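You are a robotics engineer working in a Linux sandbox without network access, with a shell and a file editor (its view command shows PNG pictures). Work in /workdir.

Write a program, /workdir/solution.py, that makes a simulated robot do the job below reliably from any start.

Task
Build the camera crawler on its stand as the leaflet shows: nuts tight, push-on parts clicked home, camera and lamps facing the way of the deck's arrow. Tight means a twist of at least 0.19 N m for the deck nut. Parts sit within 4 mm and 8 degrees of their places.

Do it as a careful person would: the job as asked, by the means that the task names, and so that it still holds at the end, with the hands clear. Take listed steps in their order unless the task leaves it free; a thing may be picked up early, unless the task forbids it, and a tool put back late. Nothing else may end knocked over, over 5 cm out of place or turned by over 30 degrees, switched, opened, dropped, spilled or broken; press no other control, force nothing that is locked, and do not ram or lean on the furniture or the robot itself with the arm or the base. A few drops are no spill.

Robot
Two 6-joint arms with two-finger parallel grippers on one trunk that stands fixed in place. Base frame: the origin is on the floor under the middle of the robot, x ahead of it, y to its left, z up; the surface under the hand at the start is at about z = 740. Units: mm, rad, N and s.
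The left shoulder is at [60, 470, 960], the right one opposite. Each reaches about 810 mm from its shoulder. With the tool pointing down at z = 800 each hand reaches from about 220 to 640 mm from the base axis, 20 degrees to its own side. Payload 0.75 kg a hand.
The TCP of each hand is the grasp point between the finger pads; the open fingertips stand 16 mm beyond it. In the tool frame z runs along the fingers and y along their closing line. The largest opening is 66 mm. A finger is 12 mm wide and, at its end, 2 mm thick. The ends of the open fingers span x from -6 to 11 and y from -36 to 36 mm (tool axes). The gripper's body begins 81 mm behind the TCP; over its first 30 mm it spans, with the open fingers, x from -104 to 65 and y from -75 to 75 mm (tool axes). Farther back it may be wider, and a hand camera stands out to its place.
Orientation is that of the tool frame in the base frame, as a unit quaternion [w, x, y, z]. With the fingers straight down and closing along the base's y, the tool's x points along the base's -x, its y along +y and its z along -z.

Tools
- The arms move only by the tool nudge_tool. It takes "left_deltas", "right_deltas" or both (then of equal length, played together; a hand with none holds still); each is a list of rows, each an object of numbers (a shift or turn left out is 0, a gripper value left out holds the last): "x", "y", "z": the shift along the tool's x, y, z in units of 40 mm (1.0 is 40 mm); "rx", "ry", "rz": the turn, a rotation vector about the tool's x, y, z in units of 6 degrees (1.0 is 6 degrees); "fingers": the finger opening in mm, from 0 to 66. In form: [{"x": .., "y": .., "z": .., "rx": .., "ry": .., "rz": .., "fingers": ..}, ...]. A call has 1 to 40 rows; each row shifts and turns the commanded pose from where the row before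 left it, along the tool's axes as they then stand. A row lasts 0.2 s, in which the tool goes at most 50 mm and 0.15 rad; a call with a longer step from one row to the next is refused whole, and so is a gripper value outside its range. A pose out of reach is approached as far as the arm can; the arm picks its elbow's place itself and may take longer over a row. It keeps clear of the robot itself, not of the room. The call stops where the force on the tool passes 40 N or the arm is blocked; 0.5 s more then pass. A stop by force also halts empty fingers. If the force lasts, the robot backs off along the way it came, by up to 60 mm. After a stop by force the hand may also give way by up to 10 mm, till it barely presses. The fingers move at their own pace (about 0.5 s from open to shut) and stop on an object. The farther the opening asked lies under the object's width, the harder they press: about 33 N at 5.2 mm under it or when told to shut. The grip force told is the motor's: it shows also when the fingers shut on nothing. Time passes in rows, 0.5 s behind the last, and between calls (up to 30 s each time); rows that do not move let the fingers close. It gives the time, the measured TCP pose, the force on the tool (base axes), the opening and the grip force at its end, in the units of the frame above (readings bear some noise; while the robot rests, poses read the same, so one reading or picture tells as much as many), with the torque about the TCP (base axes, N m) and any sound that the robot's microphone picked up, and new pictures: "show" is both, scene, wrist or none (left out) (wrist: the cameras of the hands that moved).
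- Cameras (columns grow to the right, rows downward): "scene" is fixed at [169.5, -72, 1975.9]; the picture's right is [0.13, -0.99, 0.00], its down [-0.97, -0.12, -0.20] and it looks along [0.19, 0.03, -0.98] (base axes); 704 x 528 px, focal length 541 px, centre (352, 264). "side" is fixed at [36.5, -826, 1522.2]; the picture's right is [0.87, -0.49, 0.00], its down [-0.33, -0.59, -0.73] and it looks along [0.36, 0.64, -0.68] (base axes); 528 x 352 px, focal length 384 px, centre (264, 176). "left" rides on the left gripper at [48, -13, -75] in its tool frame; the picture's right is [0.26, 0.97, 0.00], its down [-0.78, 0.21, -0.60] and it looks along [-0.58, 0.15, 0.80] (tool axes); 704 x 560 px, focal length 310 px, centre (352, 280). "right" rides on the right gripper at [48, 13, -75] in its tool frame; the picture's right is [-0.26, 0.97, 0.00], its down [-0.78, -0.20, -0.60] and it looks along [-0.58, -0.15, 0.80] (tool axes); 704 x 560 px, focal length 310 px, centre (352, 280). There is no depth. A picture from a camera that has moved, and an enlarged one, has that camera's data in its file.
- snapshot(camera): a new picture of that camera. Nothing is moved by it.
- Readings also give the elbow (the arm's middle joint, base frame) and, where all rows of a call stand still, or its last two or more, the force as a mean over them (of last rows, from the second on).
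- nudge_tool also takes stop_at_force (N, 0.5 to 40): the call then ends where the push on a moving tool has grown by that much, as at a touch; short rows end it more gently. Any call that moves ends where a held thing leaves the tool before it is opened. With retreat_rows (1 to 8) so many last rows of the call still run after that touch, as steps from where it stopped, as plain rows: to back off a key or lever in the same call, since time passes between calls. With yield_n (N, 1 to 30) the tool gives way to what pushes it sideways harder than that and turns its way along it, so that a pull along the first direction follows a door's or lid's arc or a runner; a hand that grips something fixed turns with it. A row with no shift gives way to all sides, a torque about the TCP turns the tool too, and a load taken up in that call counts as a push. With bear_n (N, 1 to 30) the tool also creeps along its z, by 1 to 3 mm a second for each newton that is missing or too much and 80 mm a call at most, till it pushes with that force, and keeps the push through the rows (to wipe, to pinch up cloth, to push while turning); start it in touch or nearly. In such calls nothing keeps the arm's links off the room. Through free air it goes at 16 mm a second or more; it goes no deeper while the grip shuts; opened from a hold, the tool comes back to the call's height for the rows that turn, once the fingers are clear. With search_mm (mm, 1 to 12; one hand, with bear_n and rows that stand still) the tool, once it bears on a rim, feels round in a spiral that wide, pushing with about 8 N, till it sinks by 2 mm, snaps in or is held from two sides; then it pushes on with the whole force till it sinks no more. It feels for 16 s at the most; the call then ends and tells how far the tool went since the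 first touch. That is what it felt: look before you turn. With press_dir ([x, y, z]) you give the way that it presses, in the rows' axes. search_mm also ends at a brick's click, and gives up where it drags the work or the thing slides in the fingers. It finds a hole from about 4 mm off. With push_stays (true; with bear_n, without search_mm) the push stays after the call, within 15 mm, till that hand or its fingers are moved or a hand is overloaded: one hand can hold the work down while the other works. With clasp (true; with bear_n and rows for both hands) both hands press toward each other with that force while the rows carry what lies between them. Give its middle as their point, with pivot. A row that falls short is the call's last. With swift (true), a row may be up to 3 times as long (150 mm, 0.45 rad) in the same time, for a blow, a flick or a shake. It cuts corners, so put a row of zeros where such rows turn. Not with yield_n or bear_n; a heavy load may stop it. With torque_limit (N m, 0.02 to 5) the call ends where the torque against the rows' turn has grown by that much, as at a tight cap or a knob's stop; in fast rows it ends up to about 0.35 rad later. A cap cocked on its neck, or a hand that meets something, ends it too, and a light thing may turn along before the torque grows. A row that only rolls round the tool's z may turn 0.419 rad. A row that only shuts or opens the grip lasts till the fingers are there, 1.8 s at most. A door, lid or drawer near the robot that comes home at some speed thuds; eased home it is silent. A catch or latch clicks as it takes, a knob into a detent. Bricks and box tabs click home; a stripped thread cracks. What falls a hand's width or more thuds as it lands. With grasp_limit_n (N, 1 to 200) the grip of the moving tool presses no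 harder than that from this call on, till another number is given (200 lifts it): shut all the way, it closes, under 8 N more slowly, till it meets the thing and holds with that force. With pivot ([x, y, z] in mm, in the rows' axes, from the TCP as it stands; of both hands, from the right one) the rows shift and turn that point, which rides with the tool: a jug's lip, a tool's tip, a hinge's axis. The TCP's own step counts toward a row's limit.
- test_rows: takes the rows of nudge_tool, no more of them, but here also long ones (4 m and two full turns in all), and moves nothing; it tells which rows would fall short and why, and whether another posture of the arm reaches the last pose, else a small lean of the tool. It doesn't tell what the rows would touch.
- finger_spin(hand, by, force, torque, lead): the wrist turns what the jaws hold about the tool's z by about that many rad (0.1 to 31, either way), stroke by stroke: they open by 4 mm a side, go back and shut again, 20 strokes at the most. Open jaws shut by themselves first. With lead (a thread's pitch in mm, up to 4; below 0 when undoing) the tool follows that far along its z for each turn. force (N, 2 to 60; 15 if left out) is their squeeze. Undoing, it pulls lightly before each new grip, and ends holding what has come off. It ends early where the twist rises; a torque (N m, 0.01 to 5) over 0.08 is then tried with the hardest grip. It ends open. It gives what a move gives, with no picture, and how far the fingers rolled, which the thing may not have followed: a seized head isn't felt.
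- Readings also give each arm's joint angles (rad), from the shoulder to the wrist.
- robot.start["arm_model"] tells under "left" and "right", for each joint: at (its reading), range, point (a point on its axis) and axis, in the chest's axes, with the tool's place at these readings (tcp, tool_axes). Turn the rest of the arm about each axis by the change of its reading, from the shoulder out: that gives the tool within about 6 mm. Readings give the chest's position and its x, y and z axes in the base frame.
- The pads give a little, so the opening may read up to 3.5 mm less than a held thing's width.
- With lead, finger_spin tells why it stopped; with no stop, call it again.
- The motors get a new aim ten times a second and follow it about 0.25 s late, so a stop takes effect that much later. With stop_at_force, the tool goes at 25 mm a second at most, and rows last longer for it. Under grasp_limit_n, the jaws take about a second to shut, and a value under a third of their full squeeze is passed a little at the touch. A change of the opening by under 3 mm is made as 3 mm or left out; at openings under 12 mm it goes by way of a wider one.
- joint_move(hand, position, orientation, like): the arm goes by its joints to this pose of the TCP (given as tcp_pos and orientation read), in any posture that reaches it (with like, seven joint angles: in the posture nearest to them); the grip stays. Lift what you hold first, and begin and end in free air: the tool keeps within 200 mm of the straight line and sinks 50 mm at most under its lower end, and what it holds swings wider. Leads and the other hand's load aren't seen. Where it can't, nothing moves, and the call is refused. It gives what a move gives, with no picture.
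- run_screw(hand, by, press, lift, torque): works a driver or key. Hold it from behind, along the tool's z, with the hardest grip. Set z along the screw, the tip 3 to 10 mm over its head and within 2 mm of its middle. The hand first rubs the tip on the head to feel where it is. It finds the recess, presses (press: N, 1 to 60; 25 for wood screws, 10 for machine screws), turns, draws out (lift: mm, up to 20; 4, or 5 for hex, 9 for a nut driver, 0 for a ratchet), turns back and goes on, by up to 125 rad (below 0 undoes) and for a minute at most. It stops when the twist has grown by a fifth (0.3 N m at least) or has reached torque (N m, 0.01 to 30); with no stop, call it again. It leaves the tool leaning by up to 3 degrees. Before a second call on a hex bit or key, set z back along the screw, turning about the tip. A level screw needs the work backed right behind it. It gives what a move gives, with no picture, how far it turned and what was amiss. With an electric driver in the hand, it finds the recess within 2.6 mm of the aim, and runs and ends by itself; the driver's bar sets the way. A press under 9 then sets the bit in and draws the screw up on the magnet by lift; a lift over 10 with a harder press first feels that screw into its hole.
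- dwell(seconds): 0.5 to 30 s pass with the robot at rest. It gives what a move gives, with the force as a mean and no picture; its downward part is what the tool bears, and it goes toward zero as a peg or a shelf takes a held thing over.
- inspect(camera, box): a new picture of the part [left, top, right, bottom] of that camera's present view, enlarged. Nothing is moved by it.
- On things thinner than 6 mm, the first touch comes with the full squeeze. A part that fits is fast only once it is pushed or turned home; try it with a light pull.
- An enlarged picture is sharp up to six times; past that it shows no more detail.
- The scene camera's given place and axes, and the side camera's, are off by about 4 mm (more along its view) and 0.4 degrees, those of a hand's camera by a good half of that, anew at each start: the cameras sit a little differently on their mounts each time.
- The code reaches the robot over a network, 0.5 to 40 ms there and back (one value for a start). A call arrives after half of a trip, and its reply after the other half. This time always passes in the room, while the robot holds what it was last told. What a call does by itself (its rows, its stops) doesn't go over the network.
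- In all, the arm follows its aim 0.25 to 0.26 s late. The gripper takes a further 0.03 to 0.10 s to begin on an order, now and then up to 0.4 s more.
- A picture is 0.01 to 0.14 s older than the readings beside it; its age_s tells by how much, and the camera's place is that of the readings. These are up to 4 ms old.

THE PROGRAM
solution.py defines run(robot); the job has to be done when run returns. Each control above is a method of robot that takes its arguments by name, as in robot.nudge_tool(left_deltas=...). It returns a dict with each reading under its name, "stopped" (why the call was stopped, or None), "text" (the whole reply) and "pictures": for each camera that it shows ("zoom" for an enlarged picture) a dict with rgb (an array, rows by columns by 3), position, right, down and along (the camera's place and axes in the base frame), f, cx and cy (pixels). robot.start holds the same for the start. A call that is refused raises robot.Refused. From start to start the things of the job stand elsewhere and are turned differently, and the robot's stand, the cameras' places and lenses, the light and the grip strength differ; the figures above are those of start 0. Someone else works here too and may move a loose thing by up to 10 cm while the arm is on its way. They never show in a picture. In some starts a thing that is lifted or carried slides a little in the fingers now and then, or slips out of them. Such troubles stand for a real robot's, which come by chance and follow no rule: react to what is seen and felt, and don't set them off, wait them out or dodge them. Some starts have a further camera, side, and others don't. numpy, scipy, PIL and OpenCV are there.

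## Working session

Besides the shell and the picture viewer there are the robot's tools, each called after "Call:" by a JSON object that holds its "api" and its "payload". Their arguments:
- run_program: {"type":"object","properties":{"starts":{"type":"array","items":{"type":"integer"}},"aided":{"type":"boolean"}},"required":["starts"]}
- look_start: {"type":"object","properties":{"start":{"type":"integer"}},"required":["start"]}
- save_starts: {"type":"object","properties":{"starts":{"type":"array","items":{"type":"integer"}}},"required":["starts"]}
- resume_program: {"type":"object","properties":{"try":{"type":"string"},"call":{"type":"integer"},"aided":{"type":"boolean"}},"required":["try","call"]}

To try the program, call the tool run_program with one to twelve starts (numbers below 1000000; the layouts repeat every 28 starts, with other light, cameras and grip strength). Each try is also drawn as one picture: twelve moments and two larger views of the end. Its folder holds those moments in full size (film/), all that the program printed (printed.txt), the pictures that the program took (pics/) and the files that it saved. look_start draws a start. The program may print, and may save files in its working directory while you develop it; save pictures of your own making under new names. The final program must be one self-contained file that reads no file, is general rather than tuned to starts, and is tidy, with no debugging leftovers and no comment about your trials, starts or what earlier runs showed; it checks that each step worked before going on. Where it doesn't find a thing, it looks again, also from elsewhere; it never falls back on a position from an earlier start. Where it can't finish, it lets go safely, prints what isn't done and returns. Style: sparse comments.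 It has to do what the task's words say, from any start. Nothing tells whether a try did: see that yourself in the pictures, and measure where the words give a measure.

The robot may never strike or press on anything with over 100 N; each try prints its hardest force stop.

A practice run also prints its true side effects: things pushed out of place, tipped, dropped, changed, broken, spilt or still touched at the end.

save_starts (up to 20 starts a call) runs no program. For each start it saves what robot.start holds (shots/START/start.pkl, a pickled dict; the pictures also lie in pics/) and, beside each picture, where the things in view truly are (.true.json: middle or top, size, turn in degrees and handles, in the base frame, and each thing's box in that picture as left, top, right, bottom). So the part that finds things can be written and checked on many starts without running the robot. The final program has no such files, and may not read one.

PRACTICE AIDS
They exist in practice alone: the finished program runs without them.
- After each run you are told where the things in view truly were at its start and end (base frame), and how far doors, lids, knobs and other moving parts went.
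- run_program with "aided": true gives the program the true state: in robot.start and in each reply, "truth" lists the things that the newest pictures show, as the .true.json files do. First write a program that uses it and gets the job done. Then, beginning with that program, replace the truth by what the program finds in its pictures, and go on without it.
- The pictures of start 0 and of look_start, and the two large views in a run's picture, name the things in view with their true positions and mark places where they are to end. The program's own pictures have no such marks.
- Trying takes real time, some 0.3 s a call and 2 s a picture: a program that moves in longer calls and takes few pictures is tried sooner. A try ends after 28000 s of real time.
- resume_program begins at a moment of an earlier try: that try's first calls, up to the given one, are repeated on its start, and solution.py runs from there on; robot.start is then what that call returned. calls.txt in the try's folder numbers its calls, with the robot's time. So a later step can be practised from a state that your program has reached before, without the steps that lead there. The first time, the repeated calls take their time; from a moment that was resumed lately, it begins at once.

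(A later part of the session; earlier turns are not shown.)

```bash
cd /workdir/dev; cat p7_plan.py
```

```text
# ---------------------------------------------------------------- planning

RELAY = 7.0
SWING = 95.0
RESERVE = 0.2
TABS = np.array([(i * 44, j * 32.4, 54.4) for i, j in grid(BOTH, BOTH)])
SKEWS = (0, -15, 15, -30, 30)
HELD_ABOVE = {BUMPER: 14.0, NUT: 6.0}


class Seat(Thing):
    """A part in its place on the crawler; depth is how far it goes into what takes it."""

    def __init__(self, step, kind, base, place, depth):
        super().__init__(kind, base.T @ place)
        self.on_stand = place if base.on_stand is None else base.on_stand @ place
        self.step, self.base, self.depth = step, base, depth
        self.push_on, self.filled, self.threaded, self.fast, self.done = 6 < step < 10, False, False, False, False

    @property
    def entry(self):
        return self.T @ shift(z=HELD_ABOVE.get(self.kind, 0))


def seats_on(stand):
    chassis = Seat(2, CHASSIS, stand, shift(z=46), 10)
    deck = Seat(5, DECK, chassis, shift(z=43.8), 17.5)
    return [chassis,
            *(Seat(3, WHEEL, chassis, shift(i * 78, j * 25, 24) @ turn(EZ, 90 - 90 * j), 16) for i in BOTH for j in BOTH),
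            Seat(4, BATTERY, chassis, shift(z=27.5), 12),
            *(Seat(4, BUMPER, chassis, shift(i * 113, 0, 10), 15.5) for i in BOTH),
            deck,
            *(Seat(6, NUT, deck, shift(i * 50, 0, 4), 13.5) for i in BOTH),
            Seat(7, RECEIVER, deck, shift(-83, 0, 16), 6),
            Seat(7, CAMERA, deck, shift(z=4), 18),
            *(Seat(8, LAMP, deck, shift(82, j * 30, 4), 11) for j in BOTH),
            *(Seat(9, ANTENNA, deck, shift(-86, j * 38, 4), 11.5) for j in BOTH),
            *(Seat(10, BAR, deck, shift(0, j * 40, 4), 11.2) for j in BOTH)]


def block_points(xs, ys, zs, pitch):
    axes = [np.linspace(a, b, 2 + int(abs(b - a) / pitch)) for a, b in (xs, ys, zs)]
    points = np.array(list(itertools.product(*axes)))
    return points[((points == points.min(0)) | (points == points.max(0))).any(1)]


BLOCKS = (((-28, 28), (-76, 76), (-112, -81)), ((28, 66), (-30, 30), (-115, -62)),
          ((-106, -55), (-26, 26), (-153, -92)), ((-40, 40), (-40, 40), (-235, -112)))
BODY = np.vstack([block_points(*block, pitch) for block, pitch in zip(BLOCKS, (14, 14, 14, 22))])
BODY_CORNERS = np.vstack([block_points(*block, 55) for block in BLOCKS])


@lru_cache
def finger_points(opening):
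    points = []
    for back in (0, 3, 6, 10, 14, 19, 25, 32, 40, 50, 60, 72, 84, 96):
        xs = np.linspace(max(-1.6 - 0.37 * back, -27), min(9 + 0.2 * back, 23) + 10 * (55 < back < 75), 4 + back // 14)
        ys = np.linspace(min(0.09 * back, 5), min(1.6 + 0.47 * back, 28), 2 + back // 25)
        points += [(x, s * (opening / 2 + y), 16.5 - back) for x in xs for y in ys for s in BOTH]
    return np.array(points)


def spread_out(poses, points):
    return points @ np.swapaxes(poses[..., :3, :3], -1, -2) + poses[..., None, :3, 3]


def crowding(terrain, tools, opening):
    """The cost of how near the gripper comes to the terrain in these poses; infinite where it does more than brush it."""
    fingers, body = spread_out(tools, finger_points(round(opening))), spread_out(tools, BODY)
    least = terrain.room(fingers, 1)
    cost = np.where((least > -0.6) & (terrain.room(body, 9) > 4), 6.0 * (least < 1.2), np.inf)
    return cost + 2.0 * (terrain.room(fingers, 3) < 1.2) + 0.6 * (terrain.room(fingers, 6) < 1.2) + (terrain.room(body, 18) < 12)


def strain(arm, tools, lift=0.0, reserve=0.0):
    """The cost of the arm's posture for these poses; infinite where it can't take them, with that reserve
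    in the elbow, or can't rise so far from them."""
    q = arm.inverse(tools) - arm.offsets
    bend, wrist = q[..., 2] - ELBOW_BEND, q[..., 4]
    tilt = np.arccos(np.clip(-tools[..., 2, 2], -1, 1))
    cost = 2.2 * tilt ** 2 + 30 * np.maximum(0.6 - bend, 0) ** 2 + 25 * np.maximum(0.6 - wrist, 0) ** 2 + 0.02 * q[..., 5] ** 2
    able = (q[..., 1] < HIGHEST[1] - 0.04 - reserve / 4) & (bend > 0.3 + reserve) & (bend < 2.45) & (wrist > 0.3) & (wrist < 2.05)
    able &= (np.abs(q[..., 3]) < 2) & (np.abs(q[..., 5]) < 2.92)
    if lift:
        q = arm.inverse(shift(z=lift) @ tools) - arm.offsets
        able &= (q[..., 2] - ELBOW_BEND > 0.22 + reserve) & (q[..., 4] > 0.22) & (np.abs(q[..., 5]) < 3)
    return np.where(able, cost, np.inf)


def stretch(poses):
    """How far across the table the poses lie from the nearer shoulder."""
    return np.min([np.linalg.norm(poses[..., :2, 3] - shoulder(side)[:2], axis=-1) for side in SIDES], 0)


def raised(arm, T, height):
    """The pose lifted, and drawn in or stood up as far as the arm then needs."""
    T = shift(z=height) @ T
    out = unit((T[:3, 3] - shoulder(arm.side)) * (1, 1, 0))
    for _ in range(60):
        q = arm.inverse(T) - arm.offsets
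        if not q[2] - ELBOW_BEND > 0.28:
            T = frame(-4 * out) @ T
        elif q[4] < 0.28 or abs(q[3]) > 2.1:
            T = moved(T, np.r_[0, 0, 0, np.cross(EZ, out) * 0.04])
        else:
            break
    return T


@lru_cache(maxsize=None)
def clears(kind, hold, opening, up):
    """Whether the open gripper, at this pose on the thing, clears the thing itself, also on its way up."""
    points = apply(np.reshape(hold, (4, 4)), np.vstack([finger_points(opening), BODY]))
    points = np.vstack([points + h * unit(up) for h in ((0, 8, 18, 30, 50) if any(up) else (0,))])
    points = points[np.linalg.norm(points - kind.shape.middle, axis=1) < kind.shape.reach + 3]
    return bool(len(points) == 0 or kind.shape.distance(points).min() > 0.9)


@lru_cache
def sound_grips(kind):
    return np.array([clears(kind, tuple(T.ravel()), round(width + 3), (0, 0, 0)) for T, width in zip(kind.grips, kind.widths)])


def way_up(tool):
    """Upward, square to the closing line."""
    return unit(EZ - tool[2, 1] * tool[:3, 1])


def way_out(kind, part, tool):
    """The way of the open fingers to and from a grip; along them where they would catch in a roll bar's arch."""
    hooked = kind is BAR and abs(part[2, 2]) > 0.7 and abs(tool[:3, 1] @ part[:3, 0]) > 0.7
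    return -tool[:3, 2] if hooked else way_up(tool)


def grips_at(kind, places, skews=(0,)):
    """For each way to hold a thing at these places from above: the place, the grip, the thing's pose, the tool's and a cost.
    Skewed fingers turn the thing as they shut."""
    parts = (np.array(places).reshape(-1, 1, 4, 4) @ kind.twins).reshape(-1, 4, 4)
    rise = np.einsum("pi,gij->pgj", parts[:, 2, :3], kind.grips[:, :3, :3])
    p, g = np.nonzero((rise[..., 2] < 0.1) & (np.abs(rise[..., 1]) < 0.87) & sound_grips(kind))
    p, g, skew = np.repeat(p, len(skews)), np.repeat(g, len(skews)), np.tile(skews, len(p))
    tools = parts[p] @ kind.grips[g] @ frame(PAD)
    tools[:, :3, :3] = Rotation.from_rotvec(np.outer(skew * DEG, EZ)).as_matrix() @ tools[:, :3, :3]
    tools = tools @ frame(-PAD)
    corners = np.array([(x, y, z) for xs, ys, z in (((-1.6, 9), (-12, 12), 16.5), ((-28, 66), (-30, 30), -62),
                                                    ((-106, 28), (-30, 30), -92)) for x, y in grid(xs, ys)])
    k = (tools[:, 2, :3] @ corners.T + tools[:, 2, 3:]).min(1, initial=1e9) > TABLE + 1.5
    costs = 6 * tools[:, 2, 1] ** 2 + kind.grip_costs[g] + (skew / 14) ** 2
    return p[k] // len(kind.twins), g[k], parts[p[k]], tools[k], costs[k]


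def access(terrain, kind, grip, part, tool, letting_go=False):
    """The cost of getting the open gripper to that grip or away from it, and the opening to do it with."""
    way = way_out(kind, part, tool)
    hold, up = tuple((inv(part) @ tool).round(2).ravel()), tuple(np.round(4 * way @ part[:3, :3]))
    poses, best = np.array([tool, frame(30 * way) @ tool]), (np.inf, WIDEST)
    for spare, cost in ((14, 0), (24, 0.1), (7, 0.7), (3.4, 1.5))[:3 + letting_go]:
        opening = round(min(WIDEST, kind.widths[grip] + spare))
        if cost < best[0]:
            cost += crowding(terrain, poses, opening).max()
            if cost < best[0] and clears(kind, hold, opening, up):
                best = cost, opening
    return best


Option = namedtuple("Option", "arm grip hold part tool")


class Options:
    """The ways in which the arms could hold a thing at some places, with costs that are checked when needed."""

    def __init__(self, arms, kind, places, terrain, seated=False, skews=(0,), reserve=0.0):
        self.arms, self.kind, self.terrain, self.seated = arms, kind, terrain, seated
        place, grip, part, tool, costs = grips_at(kind, places, skews)
        costs = np.array([strain(arm, tool, 30, reserve) for arm in arms]) + costs
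        k = np.flatnonzero(np.isfinite(costs).any(0))
        costs[:, k[terrain.room(spread_out(tool[k], BODY_CORNERS), 9) <= 4]] = np.inf
        self.arm, k = np.nonzero(np.isfinite(costs))
        self.place, self.grip, self.part, self.tool = place[k], grip[k], part[k], tool[k]
        self.cost, self.checked = costs[self.arm, k], np.zeros(len(k), bool)
        self.hold = self.arm * len(kind.grips) + self.grip

    def check(self, i):
        """Add the cost of crowding to that option, once; tells whether it rose."""
        if self.checked[i]:
            return False
        extra = access(self.terrain, self.kind, self.grip[i], self.part[i], self.tool[i], self.seated)[0]
        self.cost[i] += extra
        self.checked[i] = True
        return extra > 0

    def least(self):
        while len(self.cost) and self.check(self.cost.argmin()):
            pass
        return self.cost.min(initial=np.inf)

    def by_hold(self):
        for i in np.flatnonzero(self.cost < self.least() + RELAY):
            self.check(i)
        return least_by(self.hold, len(self.arms) * len(self.kind.grips), self.cost)[0]

    def __getitem__(self, i):
        return Option(self.arms[self.arm[i]], self.grip[i], self.hold[i], self.part[i], self.tool[i])


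def least_by(group, count, costs):
    """For each group its least cost and the index that has it."""
    best, which = np.full(count, np.inf), np.zeros(count, int)
    np.minimum.at(best, group, costs)
    k = np.flatnonzero(costs == best[group])
    which[group[k]] = k
    return best, which


Route = namedtuple("Route", "cost pick put relays")


def best_route(start, goal, last=None, earlier=None, relays=(0,)):
    """The cheapest chain of grips from start to goal, by way of so many places: the last, and earlier ones. Gives its first leg."""
    holds = len(start.arms) * len(start.kind.grips)
    between = [None, last] + [earlier or last] * max(relays)
    relays = [n for n in relays if all(len(options.cost) for options in between[1:n + 1])]
    while len(start.cost) and relays:
        levels, rests = [least_by(goal.hold, holds, goal.cost)], [None]
        for way in between[1:max(relays) + 1]:
            rests.append(least_by(way.place, way.place.max() + 1, way.cost + levels[-1][0][way.hold]))
            levels.append(least_by(way.hold, holds, RELAY + way.cost + rests[-1][0][way.place]))
        totals = np.array([start.cost + levels[n][0][start.hold] for n in relays])
        n, i = np.unravel_index(totals.argmin(), totals.shape)
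        if not np.isfinite(totals[n, i]):
            break
        links, hold = [(start, i)], start.hold[i]
        for level in range(relays[n], 0, -1):
            down = levels[level][1][hold]
            up = rests[level][1][between[level].place[down]]
            links += [(between[level], down), (between[level], up)]
            hold = between[level].hold[up]
        links.append((goal, levels[0][1][hold]))
        if not any([options.check(k) for options, k in links]):
            return Route(totals[n, i], start[i], links[1][0][links[1][1]], relays[n])
    return None


def cost_of(route):
    return route.cost if route else 100.0


def free_places(arms, kind, terrain, ground, many=False):
    """Poses on clear, level ground in which a thing of that kind can be put down: some for both arms, some roomy for each."""
    def clearance(free):
        return 4 * cv2.distanceTransform(free.astype(np.uint8), cv2.DIST_L2, 5)

    def best_spots(radius):
        spots, picked = ground_spots[ground_spots[:, 3] > radius + 6], []
        far = np.array([np.linalg.norm(spots[:, :2] - shoulder(arm.side)[:2], axis=1) for arm in arms])
        tight = 2 * np.maximum(radius + 20 - spots[:, 3], 0) + 2 * np.maximum(radius + 45 - spots[:, 4], 0)
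        tight += 2 * np.maximum(np.abs(spots[:, 1]) - 580, 0)
        for cost, count in ((far.max(0), 7), *((np.abs(d - 450) + 0.1 * far.max(0) - np.minimum(spots[:, 4], 130), 4) for d in far)):
            cost = cost + tight / (1 + 3 * many)
            for _ in range(min(count * (1 + 2 * many), len(spots))):
                picked.append(spots[cost.argmin(), :3])
                cost[np.linalg.norm(spots[:, :2] - picked[-1][:2], axis=1) < 60 - 30 * many] += 1000
        return picked

    heights, ground_spots = cv2.dilate(terrain.heights, np.ones((3, 3)))[::4, ::4], []
    for level in (TABLE, TABLE + 9):
        flat, roomy = clearance((np.abs(heights - level) < 1) & ground[::4, ::4]), clearance(heights < level + 10)
        ground_spots += [(*(AREA_LO + (4 * i, 4 * j)), level, flat[i, j], roomy[i, j]) for i, j in np.argwhere(flat > 15)
                         if i % (3 - many) == j % (3 - many) == 0]
    ground_spots, ways, places = np.reshape(ground_spots, (-1, 5)), [], []
    for rest in kind.lays:
        spots = best_spots(max(np.linalg.norm(apply(rest, kind.shape.skin)[:, :2], axis=1).max(), 12))
        for way in (S @ rest for S in spins(30)):
            if not ways or np.abs((way @ kind.twins)[:, None, :3, :3] - np.array(ways)[:, :3, :3]).max((2, 3)).min() > 0.02:
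                ways.append(way)
                places += [frame(spot) @ way for spot in spots]
    return places


def clear_path(arm, terrain, goal, opening):
    """Joint waypoints to the goal pose that keep the hand and its load off the terrain."""
    points = np.vstack([finger_points(round(max(opening, arm.width)))[::3], BODY])
    if arm.load:
        points = np.vstack([points, apply(arm.hold, arm.load.shape.skin[::3])])

    def room(a, b):
        n = 2 + int(np.abs((b - a) * (550, 500, 450, 250, 250, 120)).max() / 12)
        return terrain.room(spread_out(np.array([arm.forward(q) for q in np.linspace(a, b, n)]), points), 18).min()

    ends, best = ((arm.pose, arm.q), (goal, arm.solve(goal))), (-np.inf, None)
    for level in (0, 830, 870, 910, 950, 1000, 1060, 1130):
        ups = [arm.inverse(raised(arm, T, level - T[2, 3])) if level > T[2, 3] + 8 else q for T, q in ends]
        if not np.isnan(ups).any():
            path = [up for up, (_, q) in zip(ups, ends) if up is not q] + [ends[1][1]]
            best = max(best, (room(*ups), path), key=lambda b: b[0])
            if best[0] > 22:
                break
    if best[0] < -5:
        raise Trouble("there is no clear path")
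    return best[1]


def towed(T, tab, goals):
    """The stand's poses when that tab is drawn straight to each of the goals; it swings round like a trailer."""
    lever, ways = complex(*(T[:3, :3] @ tab)[:2]), (goals - apply(T, tab)[:2]) @ (1, 1j)
    before = np.angle(ways / lever)
    after = 2 * np.arctan(np.tan(before / 2) * np.exp(-abs(ways * lever) / (SWING ** 2 + abs(lever) ** 2)))
    poses = np.tile(T, (len(goals), 1, 1))
    poses[:, :3, :3] = Rotation.from_rotvec(np.outer(before - after, EZ)).as_matrix() @ T[:3, :3]
    poses[:, :2, 3] = goals - (poses[:, :3, :3] @ tab)[:, :2]
    return poses


def towing_way(T, tab, goal):
    start = apply(T, tab)[:2]
    return towed(T, tab, np.linspace(start, goal, 2 + int(norm(goal - start) / 20)))


def best_tow(arms, terrain, way, tab):
    """The arm, the grip and the tool's poses that draw the stand farthest along that way; None if it can't be brought to its end."""
    best = (np.inf, None)
    for _, grip, pose, tool, cost in zip(*grips_at(STAND, way[:1])):
        path = way @ inv(way[0]) @ tool
        for arm in arms if norm(apply(tool, PAD) - apply(way[0], tab)) < 5 else ():
            out = (path[:, :2, 3] - shoulder(arm.side)[:2]) @ (1, 1j)
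            costs = cost + strain(arm, path, 25) + 3 * ((out / (out[-1] - out[0] + 1e-6)).imag * abs(out[-1] - out[0]) * abs(out) / 580 ** 2) ** 2
            costs[1:][np.abs(np.diff(arm.inverse(path)[:, 5])) > 1] = np.inf
            if np.isfinite(costs[:2]).all():
                costs += access(terrain, STAND, grip, pose, tool)[0] + crowding(terrain, path, STAND.widths[grip] + 12)
                n = np.isfinite(np.cumsum(costs)).sum()
                if n >= min(4, len(way)):
                    best = min(best, (costs[:n].mean() + 20 * (1 - n / len(way)) + 5 * (n < len(way)), (arm, grip, path[:n])),
                               key=lambda b: b[0])
    done = best[1] and len(best[1][2])
    return best[1] if done and (done == len(way) or best_tow(arms, terrain, way[done - 1:], tab)) else None


def within(poses, points, xs, ys):
    """For each pose, whether any of the points lies over the rectangle of these half sizes round it."""
    local = (points[:, :2] - poses[:, None, :2, 3]) @ poses[:, :2, :2]
    return (np.abs(local) < (xs, ys)).all(-1).any(-1)


def swept(way, thing):
    """Whether the stand would meet the thing on that way."""
    points = apply(thing.T, thing.shape.skin)
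    return len(way) > 2 and within(way, points, 99, 62).any() or within(way[-1:], points, 100, 60).any()


def good_stations(bench):
    """Poses of the stand in which the arms can build the crawler with little handling, the best first, each with the tow that gets it there."""
    def beside(way):
        return Terrain([t for t in bench.things(stand) if t.kind in FIXTURES or not swept(way, t)])

    arms, stand, terrain = bench.arms, bench.stand, bench.terrain_of_fixtures()
    goals = np.array(grid(range(250, 640, 18), range(-320, 400, 18)), float)
    stations = np.concatenate([[stand.T], *(towed(stand.T, tab, goals) for tab in TABS)])
    tabs = np.r_[TABS[:1], np.repeat(TABS, len(goals), 0)]
    foot = spread_out(stations, np.array([(x, y, 0) for x, y in grid(np.linspace(-85, 85, 9), (-48, 0, 48))]))
    free = (terrain.under(foot, 12) < TABLE + 1).all(1) & lookup(cv2.erode(bench.ground, np.ones((41, 41))), foot).all(1)
    free &= stations[:, 0, 3] - np.abs(stations[:, 0, :2]) @ (125, 70) > TRUNK_FRONT + 30
    free[0] = True
    stations, tabs = stations[free], tabs[free]
    ways = stations[:, :3, 3] - stand.T[:3, 3]
    pushed = np.maximum(-(ways * (tabs @ stand.T[:3, :3].T)).sum(1), 0) / 55
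    costs = np.tile(np.r_[0, 4 + 4 * bench.tows + np.linalg.norm(ways[1:], axis=1) / 100 + pushed[1:] / 25], 2)
    stations, tabs = np.r_[stations, stations @ turn(EZ, 180)], np.r_[tabs, tabs]
    picks = {}
    for part in bench.parts:
        pick = bench.ways_to_take(part, bench.things()).by_hold()
        spots = bench.places(part.kind, bench.things())
        again = np.minimum(least_by(spots.hold, len(pick), spots.cost)[0], 20)
        picks.setdefault(part.kind, []).append(np.minimum(pick, RELAY + again + min(pick.min(), 10)))
        outline_points = apply(part.T, part.shape.skin[::1 + len(part.shape.skin) // 40])
        costs += (0.8 * RELAY + 30 * (pick.min() > 10)) * within(stations, outline_points, 150, 105)
    model = Thing(STAND, shift(500, 0, TABLE))
    seats = seats_on(model)
    for n, seat in enumerate(seats):
        built = Terrain([model, *seats[:n]])
        _, grips, poses, tools, fixed = grips_at(seat.kind, [seat.entry])
        fixed += [access(built, seat.kind, *option, True)[0] if option[2][2, 2] < (-0.99 if seat.kind is NUT else -0.45) else np.inf
                  for option in zip(grips, poses, tools)]
        k, best = np.isfinite(fixed), np.full((len(picks.get(seat.kind, [0])), len(stations)), 100.0)
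        for arm, holds in zip(arms, np.split(np.array(picks.get(seat.kind, [np.zeros(2 * len(seat.kind.grips))])), 2, 1)):
            for tool, grip, cost in zip(inv(model.T) @ tools[k], grips[k], fixed[k]):
                best = np.minimum(best, strain(arm, stations @ tool, 30, RESERVE) + cost + holds[:, grip, None])
        costs += best.mean(0) + (seat.kind is NUT) * np.maximum(stretch(stations @ seat.on_stand) - 550, 0) / 5
    rim = np.array([(x, y, 0) for x, y in grid(np.linspace(-85, 85, 18), (-48, 48))])
    offered = []
    for i in np.argsort(costs):
        if any(norm(gap(stations[i], T) * (1, 1, 1, 100, 100, 100)) < 35 for T in offered):
            continue
        way = towing_way(stand.T, tabs[i], apply(stations[i % (len(tabs) // 2)], tabs[i])[:2])
        stays = i % (len(tabs) // 2) == 0
        if stays or (terrain.under(spread_out(way[2:], rim), 4) < TABLE + 1).all() and best_tow(arms, beside(way), way, tabs[i]):
            trace("station", stations[i], costs[i], costs.min())  #D
            offered.append(stations[i])
            yield stations[i], None if stays else (tabs[i], apply(way[-1], tabs[i])[:2])


class Bench:
    """What stands where on the table, and the ways to get each part to its seat."""

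    def __init__(self, arms):
        self.arms, self.loose, self.seats, self.station, self.tow, self.ground = arms, [], [], None, None, None
        self.tows, self.reserve = 0, RESERVE
        self.shunned = {kind: np.zeros(len(arms) * len(kind.grips)) for kind in KINDS}

    @property
    def stand(self):
        return next(t for t in self.loose if t.kind is STAND)

    @property
    def parts(self):
        return [t for t in self.loose if t.kind not in (*FIXTURES, STAND)]

    def things(self, *but):
        return [t for t in self.loose + [s for s in self.seats if s.filled] if t not in but]

    def terrain_of_fixtures(self):
        return Terrain([t for t in self.loose if t.kind in FIXTURES])

    def terrain_under(self, thing):
        return Terrain([t for t in self.things(thing) if t.kind in (*FIXTURES, STAND) or t.on_stand is not None])

    def missing(self, kind):
        return kind.count - sum(t.kind is kind for t in self.things())

    def empty_seats(self, kind):
        return [s for s in self.seats if s.kind is kind and not s.filled]

    def plan_for(self, T):
        self.station = Thing(STAND, T)
        self.seats = seats_on(self.station)

    def move_crawler(self, T):
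        self.stand.T = self.station.T = T
        for seat in self.seats:
            seat.T = T @ seat.on_stand

    def stand_way(self):
        return towing_way(self.stand.T, *self.tow) if self.tow else self.stand.T[None]

    def at_step(self, step):
        """What will stand on the table when that step begins."""
        gone = {STAND} | {s.kind for s in self.seats if s.step < step}
        return [t for t in self.loose if t.kind not in gone] + [self.station] + [s for s in self.seats if s.filled or s.step < step]

    def ways_to_take(self, part, things):
        terrain = Terrain([t for t in things if t is not part])
        options = Options(self.arms, part.kind, [part.T], terrain)
        if options.least() > 2.5 and part.kind not in (NUT, ANTENNA, BAR):
            options = Options(self.arms, part.kind, [part.T], terrain, skews=SKEWS)
        options.cost += self.shunned[part.kind][options.hold]
        return options

    def places(self, kind, things, away_from=None, many=False):
        terrain, ground = Terrain(things), self.ground.copy()
        if away_from:
            cv2.circle(ground, (away_from.middle[:2] - AREA_LO).astype(int)[::-1].tolist(), 230, 0, -1)
        return Options(self.arms, kind, free_places(self.arms, kind, terrain, ground, many), terrain)

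    def goal(self, seats):
        return Options(self.arms, seats[0].kind, [s.entry for s in seats], Terrain(self.at_step(seats[0].step)), True, reserve=self.reserve)

    def routes(self, parts, seats, things):
        """For each of the parts the best way to each of the seats, with these things standing round."""
        goals, between, table = [self.goal([seat]) for seat in seats], None, []
        for part in parts:
            start = self.ways_to_take(part, things)
            table.append([best_route(start, goal) for goal in goals])
            for n, goal in enumerate(goals):
                if cost_of(table[-1][n]) > RELAY + 1:
                    between = between or self.places(part.kind, [t for t in things if [t] != parts])
                    table[-1][n] = best_route(start, goal, between, relays=range(5))
                if table[-1][n] is None and len(parts) == len(seats) == 1:
                    table[-1][n] = best_route(start, goal, self.places(part.kind, [t for t in things if t is not part], many=True), relays=range(5))
        return table

    def pairs(self, kind, things):
        """Which loose part of that kind goes on which empty seat, and its route; the easiest first."""
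        parts, seats = [t for t in self.parts if t.kind is kind], self.empty_seats(kind)
        table = self.routes(parts, seats, things)
        chosen = zip(*linear_sum_assignment(np.reshape([cost_of(r) for row in table for r in row], (len(parts), len(seats)))))
        return sorted(((parts[i], seats[j], table[i][j]) for i, j in chosen), key=lambda pair: cost_of(pair[2]))

    def way_aside(self, part, seats, away_from=None):
        """The route by which the part can be laid ready for one of the seats, clear of the crawler and of the stand's way."""
        now = self.things(part)
        later = now + [Thing(STAND, T) for T in self.stand_way()] + [self.station] + [s for s in self.seats if s.step <= seats[0].step]
        start, places = self.ways_to_take(part, now), self.places(part.kind, later, away_from)
        route = best_route(start, self.goal(seats), places, self.places(part.kind, now), range(1, 6))
        if route is None and self.in_the_way(part, 0):
            route = best_route(start, places)
        return route

    def blockers(self, part):
        """The few loose parts that keep the hands from a good grip on this one."""
        def cost(without):
            return self.ways_to_take(part, self.things(*without)).least()

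        near = [t for t in self.parts if t is not part and norm(t.middle - part.middle) < 330]
        enough = cost(near) + 6
        if cost(()) <= enough:
            return []
        for thing in sorted(near, key=lambda t: (t.kind not in (ANTENNA, BAR), -norm(t.middle - part.middle))):
            if cost([t for t in near if t is not thing]) <= enough:
                near.remove(thing)
        return near

    def in_the_way(self, part, step):
        """Whether the stand, or the crawler up to that step, would meet the part."""
        built, points = [s for s in self.seats if s.step <= step], apply(part.T, part.shape.skin)
        return bool(swept(self.stand_way(), part) or step > 2 and (Terrain(built).under(points, 12) > TABLE + 1).any())

    def forecast(self):
        """For each part the step, the seat and the route that it will have when its turn comes."""
        for kind, step in {s.kind: s.step for s in self.seats if not s.filled}.items():
            for pair in self.pairs(kind, self.at_step(step) + [s for s in self.seats if s.step == step > 2]):
                yield step, *pair

    def snags(self):
        """How many parts would have no way to their seats, even if laid ready beforehand, or could not be tightened there."""
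        def aside(part, seat):
            route = self.way_aside(part, [seat])
            return route and route.relays

        return sum(not (route and not self.in_the_way(part, step) or aside(part, seat)) or seat.kind is NUT and stretch(seat.T) > 581
                   for step, part, seat, route in self.forecast() if self.ways_to_take(part, self.things()).least() < np.inf)

    def choose_station(self):
        tried = []
        for T, self.tow in itertools.islice(good_stations(self), 5):
            self.plan_for(T)
            tried.append((self.snags(), T, self.tow))
            if not tried[-1][0]:
                break
        trace("say", "snags", [t[0] for t in tried])  #D
        _, T, self.tow = min(tried, key=lambda t: t[0])
        self.plan_for(T)

    def misplaced(self):
        """The parts, with their seats, that are in the way or are better moved before the crawler takes up the room."""
        found = []
        for step, part, seat, route in self.forecast():
            if self.in_the_way(part, step):
                found.insert(0, (part, seat))
            elif route is None or route.cost > 2 * RELAY and cost_of(self.way_aside(part, [seat])) < route.cost - 3:
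                found.append((part, seat))
        return found
```

```bash
cd /workdir/dev; sed -n 1,450p p8_job.py
```

```text
# ---------------------------------------------------------------- the job

TIGHT = 0.27
PATIENCE = 8
MOST_GIVE = np.array([0.125, 0.04, 0.06, 0.1, 0.06, 0.05])
PECKS = [r * np.array([np.cos(a), np.sin(a)]) for r, n in ((1.7, 6), (3.2, 8)) for a in np.arange(n) * 2 * np.pi / n]
CUBE = np.array(list(itertools.product(BOTH, repeat=3)), float)


def parked(side):
    p = np.array([70, 210.0 * SIDES[side], 1050])
    out = p - shoulder(side)
    return frame(p, rot(EZ * np.arctan2(out[1], out[0])) @ rot(EY * np.pi))


def levelled(T, height=0.0):
    return frame((*T[:2, 3], TABLE + height)) @ turn(EZ, heading(T))


def viewpoints(arm, terrain, point, distances):
    """Tool poses with the point in good view of the hand's camera, and their costs."""
    out = point - shoulder(arm.side)
    poses = np.array([frame(point, rot(EZ * np.arctan2(out[1], out[0]))) @ turn(EY, 180 - tilt) @ turn(EX, lean) @ S
                      @ shift(0.24 * d - 48, 0, 75 - 0.97 * d)
                      for tilt in range(-15, 76, 15) for lean in (-20, 0, 20) for S in spins(45) for d in distances])
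    room = terrain.room(spread_out(poses, np.vstack([finger_points(WIDEST)[::4], BODY])), 18)
    costs = np.where(room > 25, strain(arm, poses), np.inf)
    return poses[np.isfinite(costs)], costs[np.isfinite(costs)]


def pinched(hand, T, mm, degrees):
    """Information on a held thing's pose T, known so well about the pads in the hand's axes."""
    A = np.kron(np.eye(2), hand[:3, :3].T) @ np.block([[np.eye(3), -skew(apply(hand, PAD) - T[:3, 3])], [np.zeros((3, 3)), np.eye(3)]])
    return A.T @ spread(mm, degrees) @ A


def fit_seated(view, seat):
    """Fit a part that is on its seat or part of the way in, in the seat's frame."""
    fits = []
    for height in np.linspace(0, seat.depth, 4):
        tilts = [turn(axis, a) for axis in (EX, EY) for a in (-12, 12) if 0 < height < seat.depth]
        prior = spread((1.2, 1.2, 4), (5, 5, 2) if height else 2)
        fits += [seek(view, seat.shape, shift(z=height) @ S, prior, view.hidden, 3) for S in [np.eye(4)] + tilts]
        if fits[0].score > 0.6:
            break
    fits = [f._replace(score=f.score * (f.count > 15)) for f in fits]
    return max(fits, key=lambda f: f.score * (1.1 if f is fits[0] else 1))


class Eyes(Bench):
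    """Keeps the bench's picture of the table up to date."""

    def __init__(self, robot):
        super().__init__([Arm(robot, side) for side in SIDES])
        self.robot, self.scene_error, self.ghosts = robot, np.eye(4), []

    def park(self, arm):
        if arm.miss(parked(arm.side)) > 40:
            arm.follow(clear_path(arm, Terrain(self.things(arm.load)), parked(arm.side), arm.opening))

    def travel(self, arm, T, opening=None):
        for other in self.arms:
            if other is not arm:
                self.park(other)
        arm.anchor()
        arm.follow(clear_path(arm, Terrain(self.things(arm.load)), T, opening or 0), opening=opening)
        arm.sag = arm.bias

    def enlarged(self, camera, whole, zoom):
        """The camera's view of the table, put together from enlarged pictures."""
        uv = whole.pixels(np.array([(x, y, TABLE) for x, y in grid(range(240, 801, 20), range(-620, 861, 20))]))
        uv, size, tiles = uv[((uv > 0) & (uv < whole.size)).all(1)], whole.size / zoom, []
        lo, hi = uv.min(0), np.maximum(uv.max(0), uv.min(0) + size)
        for corner in grid(*(np.linspace(a, b - s, int(np.ceil((b - a) / s))) for a, b, s in zip(lo, hi, size))):
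            corner = np.minimum(corner, whole.size - size)
            if ((uv > corner) & (uv < corner + size)).all(1).sum() > 10:
                box = [float(x) for x in np.r_[corner, corner + size]]
                tiles.append(View.of(self.robot.inspect(camera=camera, box=box)["pictures"]["zoom"]))
        view = mosaic(whole, tiles)
        view.hidden = whole.hidden
        return view

    def overview(self):
        for arm in self.arms:
            self.park(arm)
        picture = self.robot.snapshot(camera="scene")["pictures"]["scene"]
        view = self.enlarged("scene", View.of(picture, white_balance(View.of(picture))), 3)
        view.T = view.T @ self.scene_error
        return view

    def close_views(self):
        """Views from the hands, down on the places where things were last missed and then on the rest of the table."""
        for point in self.ghosts[:-3:-1] + [np.array([x, y, TABLE]) for y in (-150, 150, -450, 450, 700) for x in (380, 600)]:
            choices = []
            for arm in self.arms:
                poses, costs = viewpoints(arm, Terrain(self.things()), point, (260, 320))
                costs = costs - 12 * unit((poses @ arm.mount)[:, :3, 3] - point)[:, 2] + 5 * (poses @ arm.mount)[:, 2, 2]
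                choices += [(cost, arm, pose) for cost, pose in zip(costs, poses)]
            if choices:
                _, arm, pose = min(choices, key=lambda c: c[0])
                self.travel(arm, pose, WIDEST)
                yield self.enlarged(arm.side, arm.picture(), 2)

    def around(self, view, thing):
        near = [t for t in self.things(thing) if t.kind not in FIXTURES
                and norm(t.middle - thing.middle) < t.shape.reach + thing.shape.reach + 80]
        return [(t.shape, t.T) for t in near] + view.hidden

    def stays(self, view, thing):
        found = seek(view, thing.shape, thing.T, spread(3, 2), self.around(view, thing), 4)
        trace("fit", "stays", view, thing, found)  #D
        return found.score > {NUT: 0.5, STAND: 0.3}.get(thing.kind, 0.35) and norm(gap(found.T, thing.T) * (1, 1, 1, 40, 40, 40)) < 6

    def search(self, view, ghosts=()):
        """Look in the view for all that is missing."""
        finder = Finder(view, self.things(), ghosts)
        for again in (False, True):
            for kind in KINDS:
                for thing in finder.find(kind, self.missing(kind)) if self.missing(kind) > 0 else ():
                    thing.vote(view, self.around(view, thing), self.terrain_under(thing))
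                    self.loose.append(thing)
            if again or not self.seats:
                break
            finder.reopen()
        trace("survey", view, self)  #D
        return finder

    def follow_crawler(self, view):
        """Find the crawler again, if it was moved."""
        base = [s for s in self.seats if s.filled and s.kind in (CHASSIS, DECK)][-1]
        if not self.stays(view, base):
            riders = [t for t in self.things(base) if t.on_stand is not None]

            def tried(T, turns):
                others = [(t.shape, T @ inv(base.T) @ t.T) for t in riders]
                return seek(view.shrunk(2), base.shape, T, spread((30, 30, 0.3), (0.2, 0.2, 15)), others, 22, turns)

            rough = max((tried(shift(x, y) @ base.T, (0, -10, 10)) for x, y in grid(*[range(-90, 91, 30)] * 2)), key=lambda f: f.score)
            found = tried(rough.T, (0,))
            trace("fit", "crawler", view, base, found)  #D
            if found.score > 0.35 and found.score > 1.2 * tried(base.T, (0,)).score:
                self.move_crawler(found.T @ inv(base.on_stand))

    def survey(self):
        """Find with the scene camera whatever is not where it was; gives its view."""
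        view, building = self.overview(), any(s.filled for s in self.seats)
        if building:
            self.follow_crawler(view)
        self.loose = [t for t in self.loose if t.kind in FIXTURES or t.kind is STAND and building or self.stays(view, t)]
        if self.missing(STAND):
            self.station, self.seats, self.tow = None, [], None
        finder = self.search(view, self.ghosts[-4:])
        if self.ground is None:
            self.ground = finder.ground()
        return view

    def look_about(self, kinds):
        """Look from the hands for things of these kinds, as long as any are missing."""
        views = self.close_views()
        while any(map(self.missing, kinds)) and (view := next(views, None)):
            self.search(view)

    def calibrate(self, scene):
        """Look at the large things from many sides and work out how the arms and cameras truly stand."""
        big = [t for t in self.loose if t.kind in (STAND, RACK, BOARD, CHASSIS, DECK)]
        flat = [t for t in big if t.kind in (STAND, RACK, BOARD)]
        prior, eye = spread(25, 6), scene.T

        def sight(arm, view, thing, mm):
            view.T = arm.camera(view.joints) if arm else eye
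            view.hidden = [(finger_shape(WIDEST), view.T @ inv(arm.mount))] if arm else []
            small = view.shrunk(thing.shape.reach / 200 / view.grain(thing.middle))
            found = seek(small, thing.shape, thing.T, prior, self.around(view, thing), mm, *[(-5, 0, 5), (-15, 0, 15)] * (mm > 20))
            trace("fit", "calib", view, thing, found)  #D
            return [sighting(arm, view, thing, found, prior)] if found.score > 0.3 and found.count > 60 else []

        overhead, sightings, shots = [s for t in big for s in sight(None, scene, t, 4)], [], []
        for arm in self.arms:
            own = sorted((t for t in big if t.kind is not STAND), key=lambda t: -SIDES[arm.side] * t.middle[1])
            own = [t for t in own if t.kind is not BOARD and (t.kind is RACK) == (arm.side == "right")] or own[:1]
            taken, views = [], []
            for n, target in enumerate([self.stand, own[0], own[-1]] * 4):
                for distance in (90, 150, 260, 400)[n < 6:]:
                    poses, costs = viewpoints(arm, Terrain(self.things()), target.middle, np.add((0, 50), distance + 0.7 * target.shape.reach))
                    if len(poses) > 12:
                        break
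                if len(poses):
                    q = arm.inverse(poses) * (1, 1, 1, 1, 1, 0.5)
                    i = np.argmax(np.min([np.linalg.norm(q - p, axis=1) for p in taken] or [0 * costs], 0) - 0.5 * costs)
                    taken.append(q[i])
                    self.travel(arm, poses[i], WIDEST)
                    views.append(arm.picture())
            gains = [g for g in map(white_balance, views) if (g != 1).any()]
            arm.gains = np.median(gains, axis=0) if gains else arm.gains
            views = [view.tinted(arm.gains) for view in views]
            arm.find_fingers(views)
            for n, view in enumerate(views):
                seen = [t for t in big if view.shows(t.middle, 40) and view.grain(t.middle) < 2]
                shots += [(arm, view, t) for t in seen]
                sightings += [s for t in seen for s in sight(arm, view, t, 40 if n < 3 else 15)]
                if n in (2, 5, len(views) - 1):
                    calibrate(self.arms, overhead + sightings, flat)
        sightings = [s for shot in shots for s in sight(*shot, 5)]
        for arm in self.arms:
            if sum(s.arm is arm for s in sightings) < 4:
                raise Trouble(f"the {arm.side} hand's camera could not be calibrated")
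        self.scene_error = calibrate(self.arms, overhead + sightings, flat)
        for thing in self.loose:
            if thing not in big:
                thing.T = settled(thing.kind, eye @ self.scene_error @ inv(eye) @ thing.T, self.terrain_of_fixtures(), eye[:3, 3])

    def picture(self, arm, thing, mm):
        if arm.load:
            arm.load.T = arm.pose @ arm.hold
        return arm.picture((apply(thing.T, thing.shape.corners.reshape(-1, 1, 3)) + CUBE * mm).reshape(-1, 3))

    def look(self, arm, thing, mm=12):
        """Measure a loose thing with the hand's camera; tells whether it is there."""
        view = self.picture(arm, thing, mm + 4)
        others, terrain = self.around(view, thing), self.terrain_under(thing)
        poses = [thing.T] + [thing.T @ shift(z=25) @ turn(EX, 180)] * (thing.kind is NUT)
        found = max((fit_lying(view, thing.kind, T, terrain, others, mm) for T in poses), key=lambda f: f.score)
        trace("fit", "look", view, thing, found)  #D
        if found.score < {STAND: 0.22, NUT: 0.43}.get(thing.kind, 0.3) or found.count < 15:
            return False
        thing.T = found.T
        thing.vote(view, others, terrain)
        return True

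    def make_sure(self, arm, thing):
        """Look from other sides until it is plain where the thing's label or lens is."""
        for _ in range(2):
            if thing.sure:
                break
            poses, costs = viewpoints(arm, Terrain(self.things()), thing.middle, (170, 230, 300))
            if not len(poses):
                break
            sights = unit((poses @ arm.mount)[:, :3, 3] - thing.middle)
            rivals = np.array(lookalikes(thing.kind, thing.T))[np.argsort(-thing.votes)[:2]]
            facing = np.minimum(sights @ (rivals[:, :3, :3] @ MARKS[thing.kind].normal).T, 0.55).max(1)
            if facing.max() < 0.2:
                break
            self.travel(arm, poses[np.argmax(facing - 0.03 * costs)], WIDEST)
            self.look(arm, thing, 6)

    def look_in_hand(self, arm, mm, pivots=(0,)):
        """Measure how the thing sits in the fingers; if it looks amiss, search farther."""
        def search(mm, degrees, pivots, slides=((0, 0),), depths=(0,)):
            others, fits = self.around(view, thing), []
            plenty = 0.75 * outline(view, thing.shape, view.hand @ arm.hold, others).weight.sum() + 1
            for a, (x, z) in grid(pivots, slides):
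                T = view.hand @ frame(PAD + (x, 0, z)) @ turn(EY, a) @ frame(-PAD) @ arm.hold
                f = seek(view, thing.shape, T, pinched(view.hand, T, (mm, 1 if len(depths) > 1 else 0.4, mm), degrees), others, mm, depths=depths)
                fits.append((f._replace(score=f.score * min(1, f.count / plenty)), 1 - 0.002 * abs(a)))
            return max(fits, key=lambda f: f[0].score * f[1])[0]

        thing, pivots = arm.load, (0,) if arm.load.kind is NUT else pivots
        view = self.picture(arm, thing, mm + 4 + max(pivots) * DEG * thing.shape.reach)
        found = search(mm, {NUT: 1.5, ANTENNA: 2 * mm, BAR: 2 * mm}.get(thing.kind, (1.2, 2 * mm, 1.2)), pivots)
        trace("fit", "held", view, thing, found, gap(arm.hold, inv(view.hand) @ found.T))  #D
        enough = max(0.7 * arm.plainness, 0.42)
        if found.score < enough:
            view = self.picture(arm, thing, 12 + 0.6 * thing.shape.reach)
        slides = [s for s in grid(range(-36, 37, 18), (-18, 0, 18)) if norm(s) < thing.shape.reach]
        for farther in (((1.2, 18, 1.2), (0, -10, 10, -22, 22)), ((3, 10, 3), (0,), slides), ((8, 18, 8), range(-90, 91, 15), [(0, 0)], (0, -9, 9))):
            if found.score < enough:
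                far = search(9, *farther)
                trace("fit", "heldfar", view, thing, far, gap(arm.hold, inv(view.hand) @ far.T))  #D
                found = far if far.score > max(1.25 * found.score, 0.36) else found
        if found.score > 0.25:
            thing.T, arm.plainness = found.T, found.score
            if not (thing.sure and thing.kind is WHEEL):
                thing.vote(view, self.around(view, thing))
            arm.hold = inv(view.hand) @ thing.T

    def look_at_crawler(self, arm, base, mm):
        """Measure the crawler by this part of it. Gives how well that shows, over 1 if it is there; nan if too little is in view."""
        view = self.picture(arm, base, 15)
        view = view.shrunk(0.25 / view.grain(base.middle))
        others = self.around(view, self.stand if base is self.station else base)
        on_stand = np.eye(4) if base.on_stand is None else base.on_stand
        level, least = levelled(base.T, on_stand[2, 3]), {STAND: 0.25, CHASSIS: 0.42, DECK: 0.28}[base.kind]
        found = seek(view, base.shape, level, spread((mm, mm, 0.7), (0.2, 0.2, mm / 2)), others, mm)
        if found.count > 100 and found.score < least + 0.14:
            far = seek(view, base.shape, level, spread((15, 15, 0.7), (0.2, 0.2, 8)), others, 15, (0, -3, 3, -6, 6))
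            found = far if far.score > 1.1 * found.score else found
        trace("fit", "base", view, base, found, gap(level, found.T))  #D
        if found.count < (35 if found.score > 0.5 else 60 if found.score > least else 90):
            return np.nan
        if found.score > least:
            self.move_crawler(found.T @ inv(on_stand))
        return found.score / least

    def shown(self, arm, tool, thing):
        """How much of the thing's outline the hand's camera would see from that pose."""
        view = View(arm.lens.rgb, arm.lens.f, *arm.lens.centre, tool @ arm.mount)
        view.hidden = [(finger_shape(round(arm.width if arm.load else WIDEST)), tool)]
        if arm.load:
            arm.load.T = tool @ arm.hold
        return outline(view, thing.shape, thing.T, self.around(view, self.stand if thing is self.station else thing)).weight.sum()

    def peeks(self, arm, base, hover):
        """Poses near the hover from which the base shows past the held part, the best first."""
        terrain = Terrain(self.things(arm.load))
        points = np.vstack([finger_points(round(arm.width)), BODY, apply(arm.hold, arm.load.shape.skin)])
        if self.shown(arm, hover, base) > 130:
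            yield hover
        poses = [raised(arm, shift(x, y) @ hover, z) for step, z in ((55, 20), (85, 80)) for x, y in grid(*[step * np.arange(-2, 3)] * 2)]
        poses = [T for T in poses if terrain.room(apply(T, points), 18) > 15 and np.isfinite(strain(arm, T))]
        yield from sorted(poses, key=lambda T: 0.6 * norm(gap(T, hover)[:3]) - min(self.shown(arm, T, base), 220))[:2]

    def vantage(self, thing, taken):
        """The arm and pose with the best slanting view of the thing; its line of sight joins those that were taken."""
        terrain, choices = Terrain(self.things()), []
        for arm in self.arms:
            poses, costs = viewpoints(arm, terrain, thing.middle, np.add((110, 160, 260), thing.shape.reach))
            eyes = poses @ arm.mount
            sights = unit(eyes[:, :3, 3] - thing.middle)
            costs = 0.5 * costs + 12 * (sights[:, 2] - 0.75) ** 2 + np.linalg.norm(eyes[:, :3, 3] - thing.middle, axis=1) / 100
            costs += np.linalg.norm(poses[:, :3, 3] - arm.pose[:3, 3], axis=1) / 200 + sum(4 * (sights @ s > 0.85) for s in taken)
            for _ in range(min(6, len(costs))):
                i = costs.argmin()
                choices.append((costs[i] - 3 * np.log(self.shown(arm, poses[i], thing) + 1), arm, poses[i], sights[i]))
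                costs += 3 * (sights @ sights[i] > 0.93)
        if not choices:
            return None, None
        _, arm, pose, sight = min(choices, key=lambda c: c[0])
        taken.append(sight)
        return arm, pose

    def look_at_seat(self, seat, sights):
        """How the part lies over this seat, seen from other sides than the sights so far; None if it isn't there."""
        def agreement(T):
            return np.mean([seek(view, seat.shape, T, spread(1.5, 3), view.hidden, 3).score for view in views])

        views, offs, there, best = [], [], False, (0, None)
        base = next((s for s in self.seats if s.kind is DECK and s.done), seat.base)
        for _ in range(3):
            arm, pose = self.vantage(seat, sights)
            if not arm:
                break
            self.travel(arm, pose, WIDEST)
            there |= self.look_at_crawler(arm, base, 4) > 1
            view = self.picture(arm, seat, seat.depth + 12 * len(views))
            view.T, view.hidden = inv(seat.T) @ view.T, [(shape, inv(seat.T) @ T) for shape, T in self.around(view, seat)]
            near = fit_seated(view, seat)
            trace("seated", view, seat, near)  #D
            if near.score > 0.5:
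                return near.T
            far = seek(view, seat.shape, shift(z=seat.depth), spread(12, 12), view.hidden, 22, (0, -15, 15), (0, -15, 15))
            trace("seated", view, seat, far)  #D
            views, offs = views + [view], offs + [(near.T, 1), (far.T, 0.85)]
            best = max(((agreement(T) * trust, T) for T, trust in offs), key=lambda b: b[0])
            trace("say", "agreement", best[0], mmdeg(gap(np.eye(4), best[1])))  #D
            if len(views) > 1 and best[0] > 0.42:
                return best[1]
        if not there:
            raise Trouble("the crawler is not where it was")
        return best[1] if best[0] > 0.3 else None


class Job(Eyes):
    calibrated = laid_out = False
    target = last_hold = None

    def over(self, arm, tool, least, opening=WIDEST):
        """A pose well above the tool pose, with a good view of what is there."""
        tool = tool @ shift(z=-20)
        points = apply(tool, np.vstack([finger_points(opening), BODY]))
        return raised(arm, tool, max(least, 12 - Terrain(self.things(arm.load)).room(points, 6)))

    def approach(self, thing, plan):
        """Bring a hand over the thing and measure it, till the plan holds; gives the route and the tool's pose for the grip."""
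        sights = []
        for attempt in range(6):
            route = plan()
            if route:
                arm, pose = route.pick.arm, self.over(route.pick.arm, route.pick.tool, 25 + thing.shape.reach / 2)
            elif len(sights) < 2:
                arm, pose = self.vantage(thing, sights)
            else:
                break
            before = thing.T
            if arm:
                self.travel(arm, pose, WIDEST)
            if not arm or not self.look(arm, thing):
                self.loose.remove(thing)
                self.ghosts.append(thing.middle)
                raise Trouble(f"the {thing.kind.name} is not where it was")
            step = thing.T @ inv(before)
            if not thing.sure and not attempt:
                self.make_sure(arm, thing)
            elif route and norm(gap(before, thing.T) * (1, 1, 1, 50, 50, 50)) < 5 + 3 * max(attempt - 1, 0):
                part, tool = step @ route.pick.part, step @ route.pick.tool
                cost, opening = access(Terrain(self.things(thing)), thing.kind, route.pick.grip, part, tool)
                if np.isfinite(cost + strain(arm, tool)):
                    return route, route.pick._replace(part=part, tool=tool), opening
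        if not self.in_the_way(thing, 0):
            self.loose.remove(thing)
        raise Trouble(f"the {thing.kind.name} can't be got at")

    def lower(self, arm, tool, up, heights):
        """Go down toward the pose in stages, to stop early on meeting something."""
        for height in heights:
            lead, mm_per_newton = 0, (jacobian(arm.side, arm.q) @ arm.give(up, PAD))[:3] @ up
            for attempt in itertools.count():
                arm.line(frame(height * up) @ tool)
                short = (arm.pose[:3, 3] - tool[:3, 3]) @ up - height
                trace("lower", height, gap(frame(height * up) @ tool, arm.pose), (arm.force, arm.side, arm.joints.round(2), arm.pose[:3, 3].round(), (arm.bias * 1e3).round(), mm_per_newton)) if short > 3.5 else None  #D
                if short < 3.5:
                    break
                lead += short / 2
                if attempt == 3 or attempt and lead + short > 16 * mm_per_newton:
                    raise Trouble("the hand met something")

    def pinch(self, arm, thing, tool, opening, width):
        up = way_out(thing.kind, thing.T, tool)
        height = (arm.pose[:3, 3] - tool[:3, 3]) @ up
        arm.line(raised(arm, frame(30 * up) @ tool, max(height - 30, 0)), opening=opening)
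        arm.reach(frame(30 * up) @ tool, 1.0, 3)
        self.lower(arm, tool, up, (18, 8, 0))
        arm.reach(tool, 1.0, 1)
        arm.grip(0)
        trace("pinch", arm.width, width, gap(tool, arm.pose))  #D
        if not width - 4.5 < arm.width < width + 6:
            raise Trouble("the grip missed")

    def take(self, thing, plan):
        route, pick, opening = self.approach(thing, plan)
        arm, kind = pick.arm, thing.kind
        self.last_hold = kind, pick.hold
        room = Terrain(self.things(thing)).room(apply(pick.tool, finger_points(opening)))
        tool = shift(z=-room * (kind in (ANTENNA, BAR) and room < 6)) @ pick.tool
        self.pinch(arm, thing, tool, opening, kind.widths[pick.grip])
        arm.load, arm.pick, arm.hold, arm.plainness = thing, pick, inv(tool) @ pick.tool @ inv(kind.grips[pick.grip]), 0.7
        arm.line(frame(30 * way_up(tool)) @ tool)
        arm.line(raised(arm, arm.pose, 25))
        self.check_hold(arm, 4)
        if arm.width > kind.widths[pick.grip] + 3:
            raise Trouble(f"the {kind.name} is askew in the fingers")
        return route

    def check_hold(self, arm, mm):
        if not arm.holding:
            raise Trouble(f"the {arm.load.kind.name} slipped out")
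        self.look_in_hand(arm, mm)
        if arm.swing > 1.2 or arm.slide > 15:
            raise Trouble(f"the {arm.load.kind.name} is not held as it was meant to be")
```

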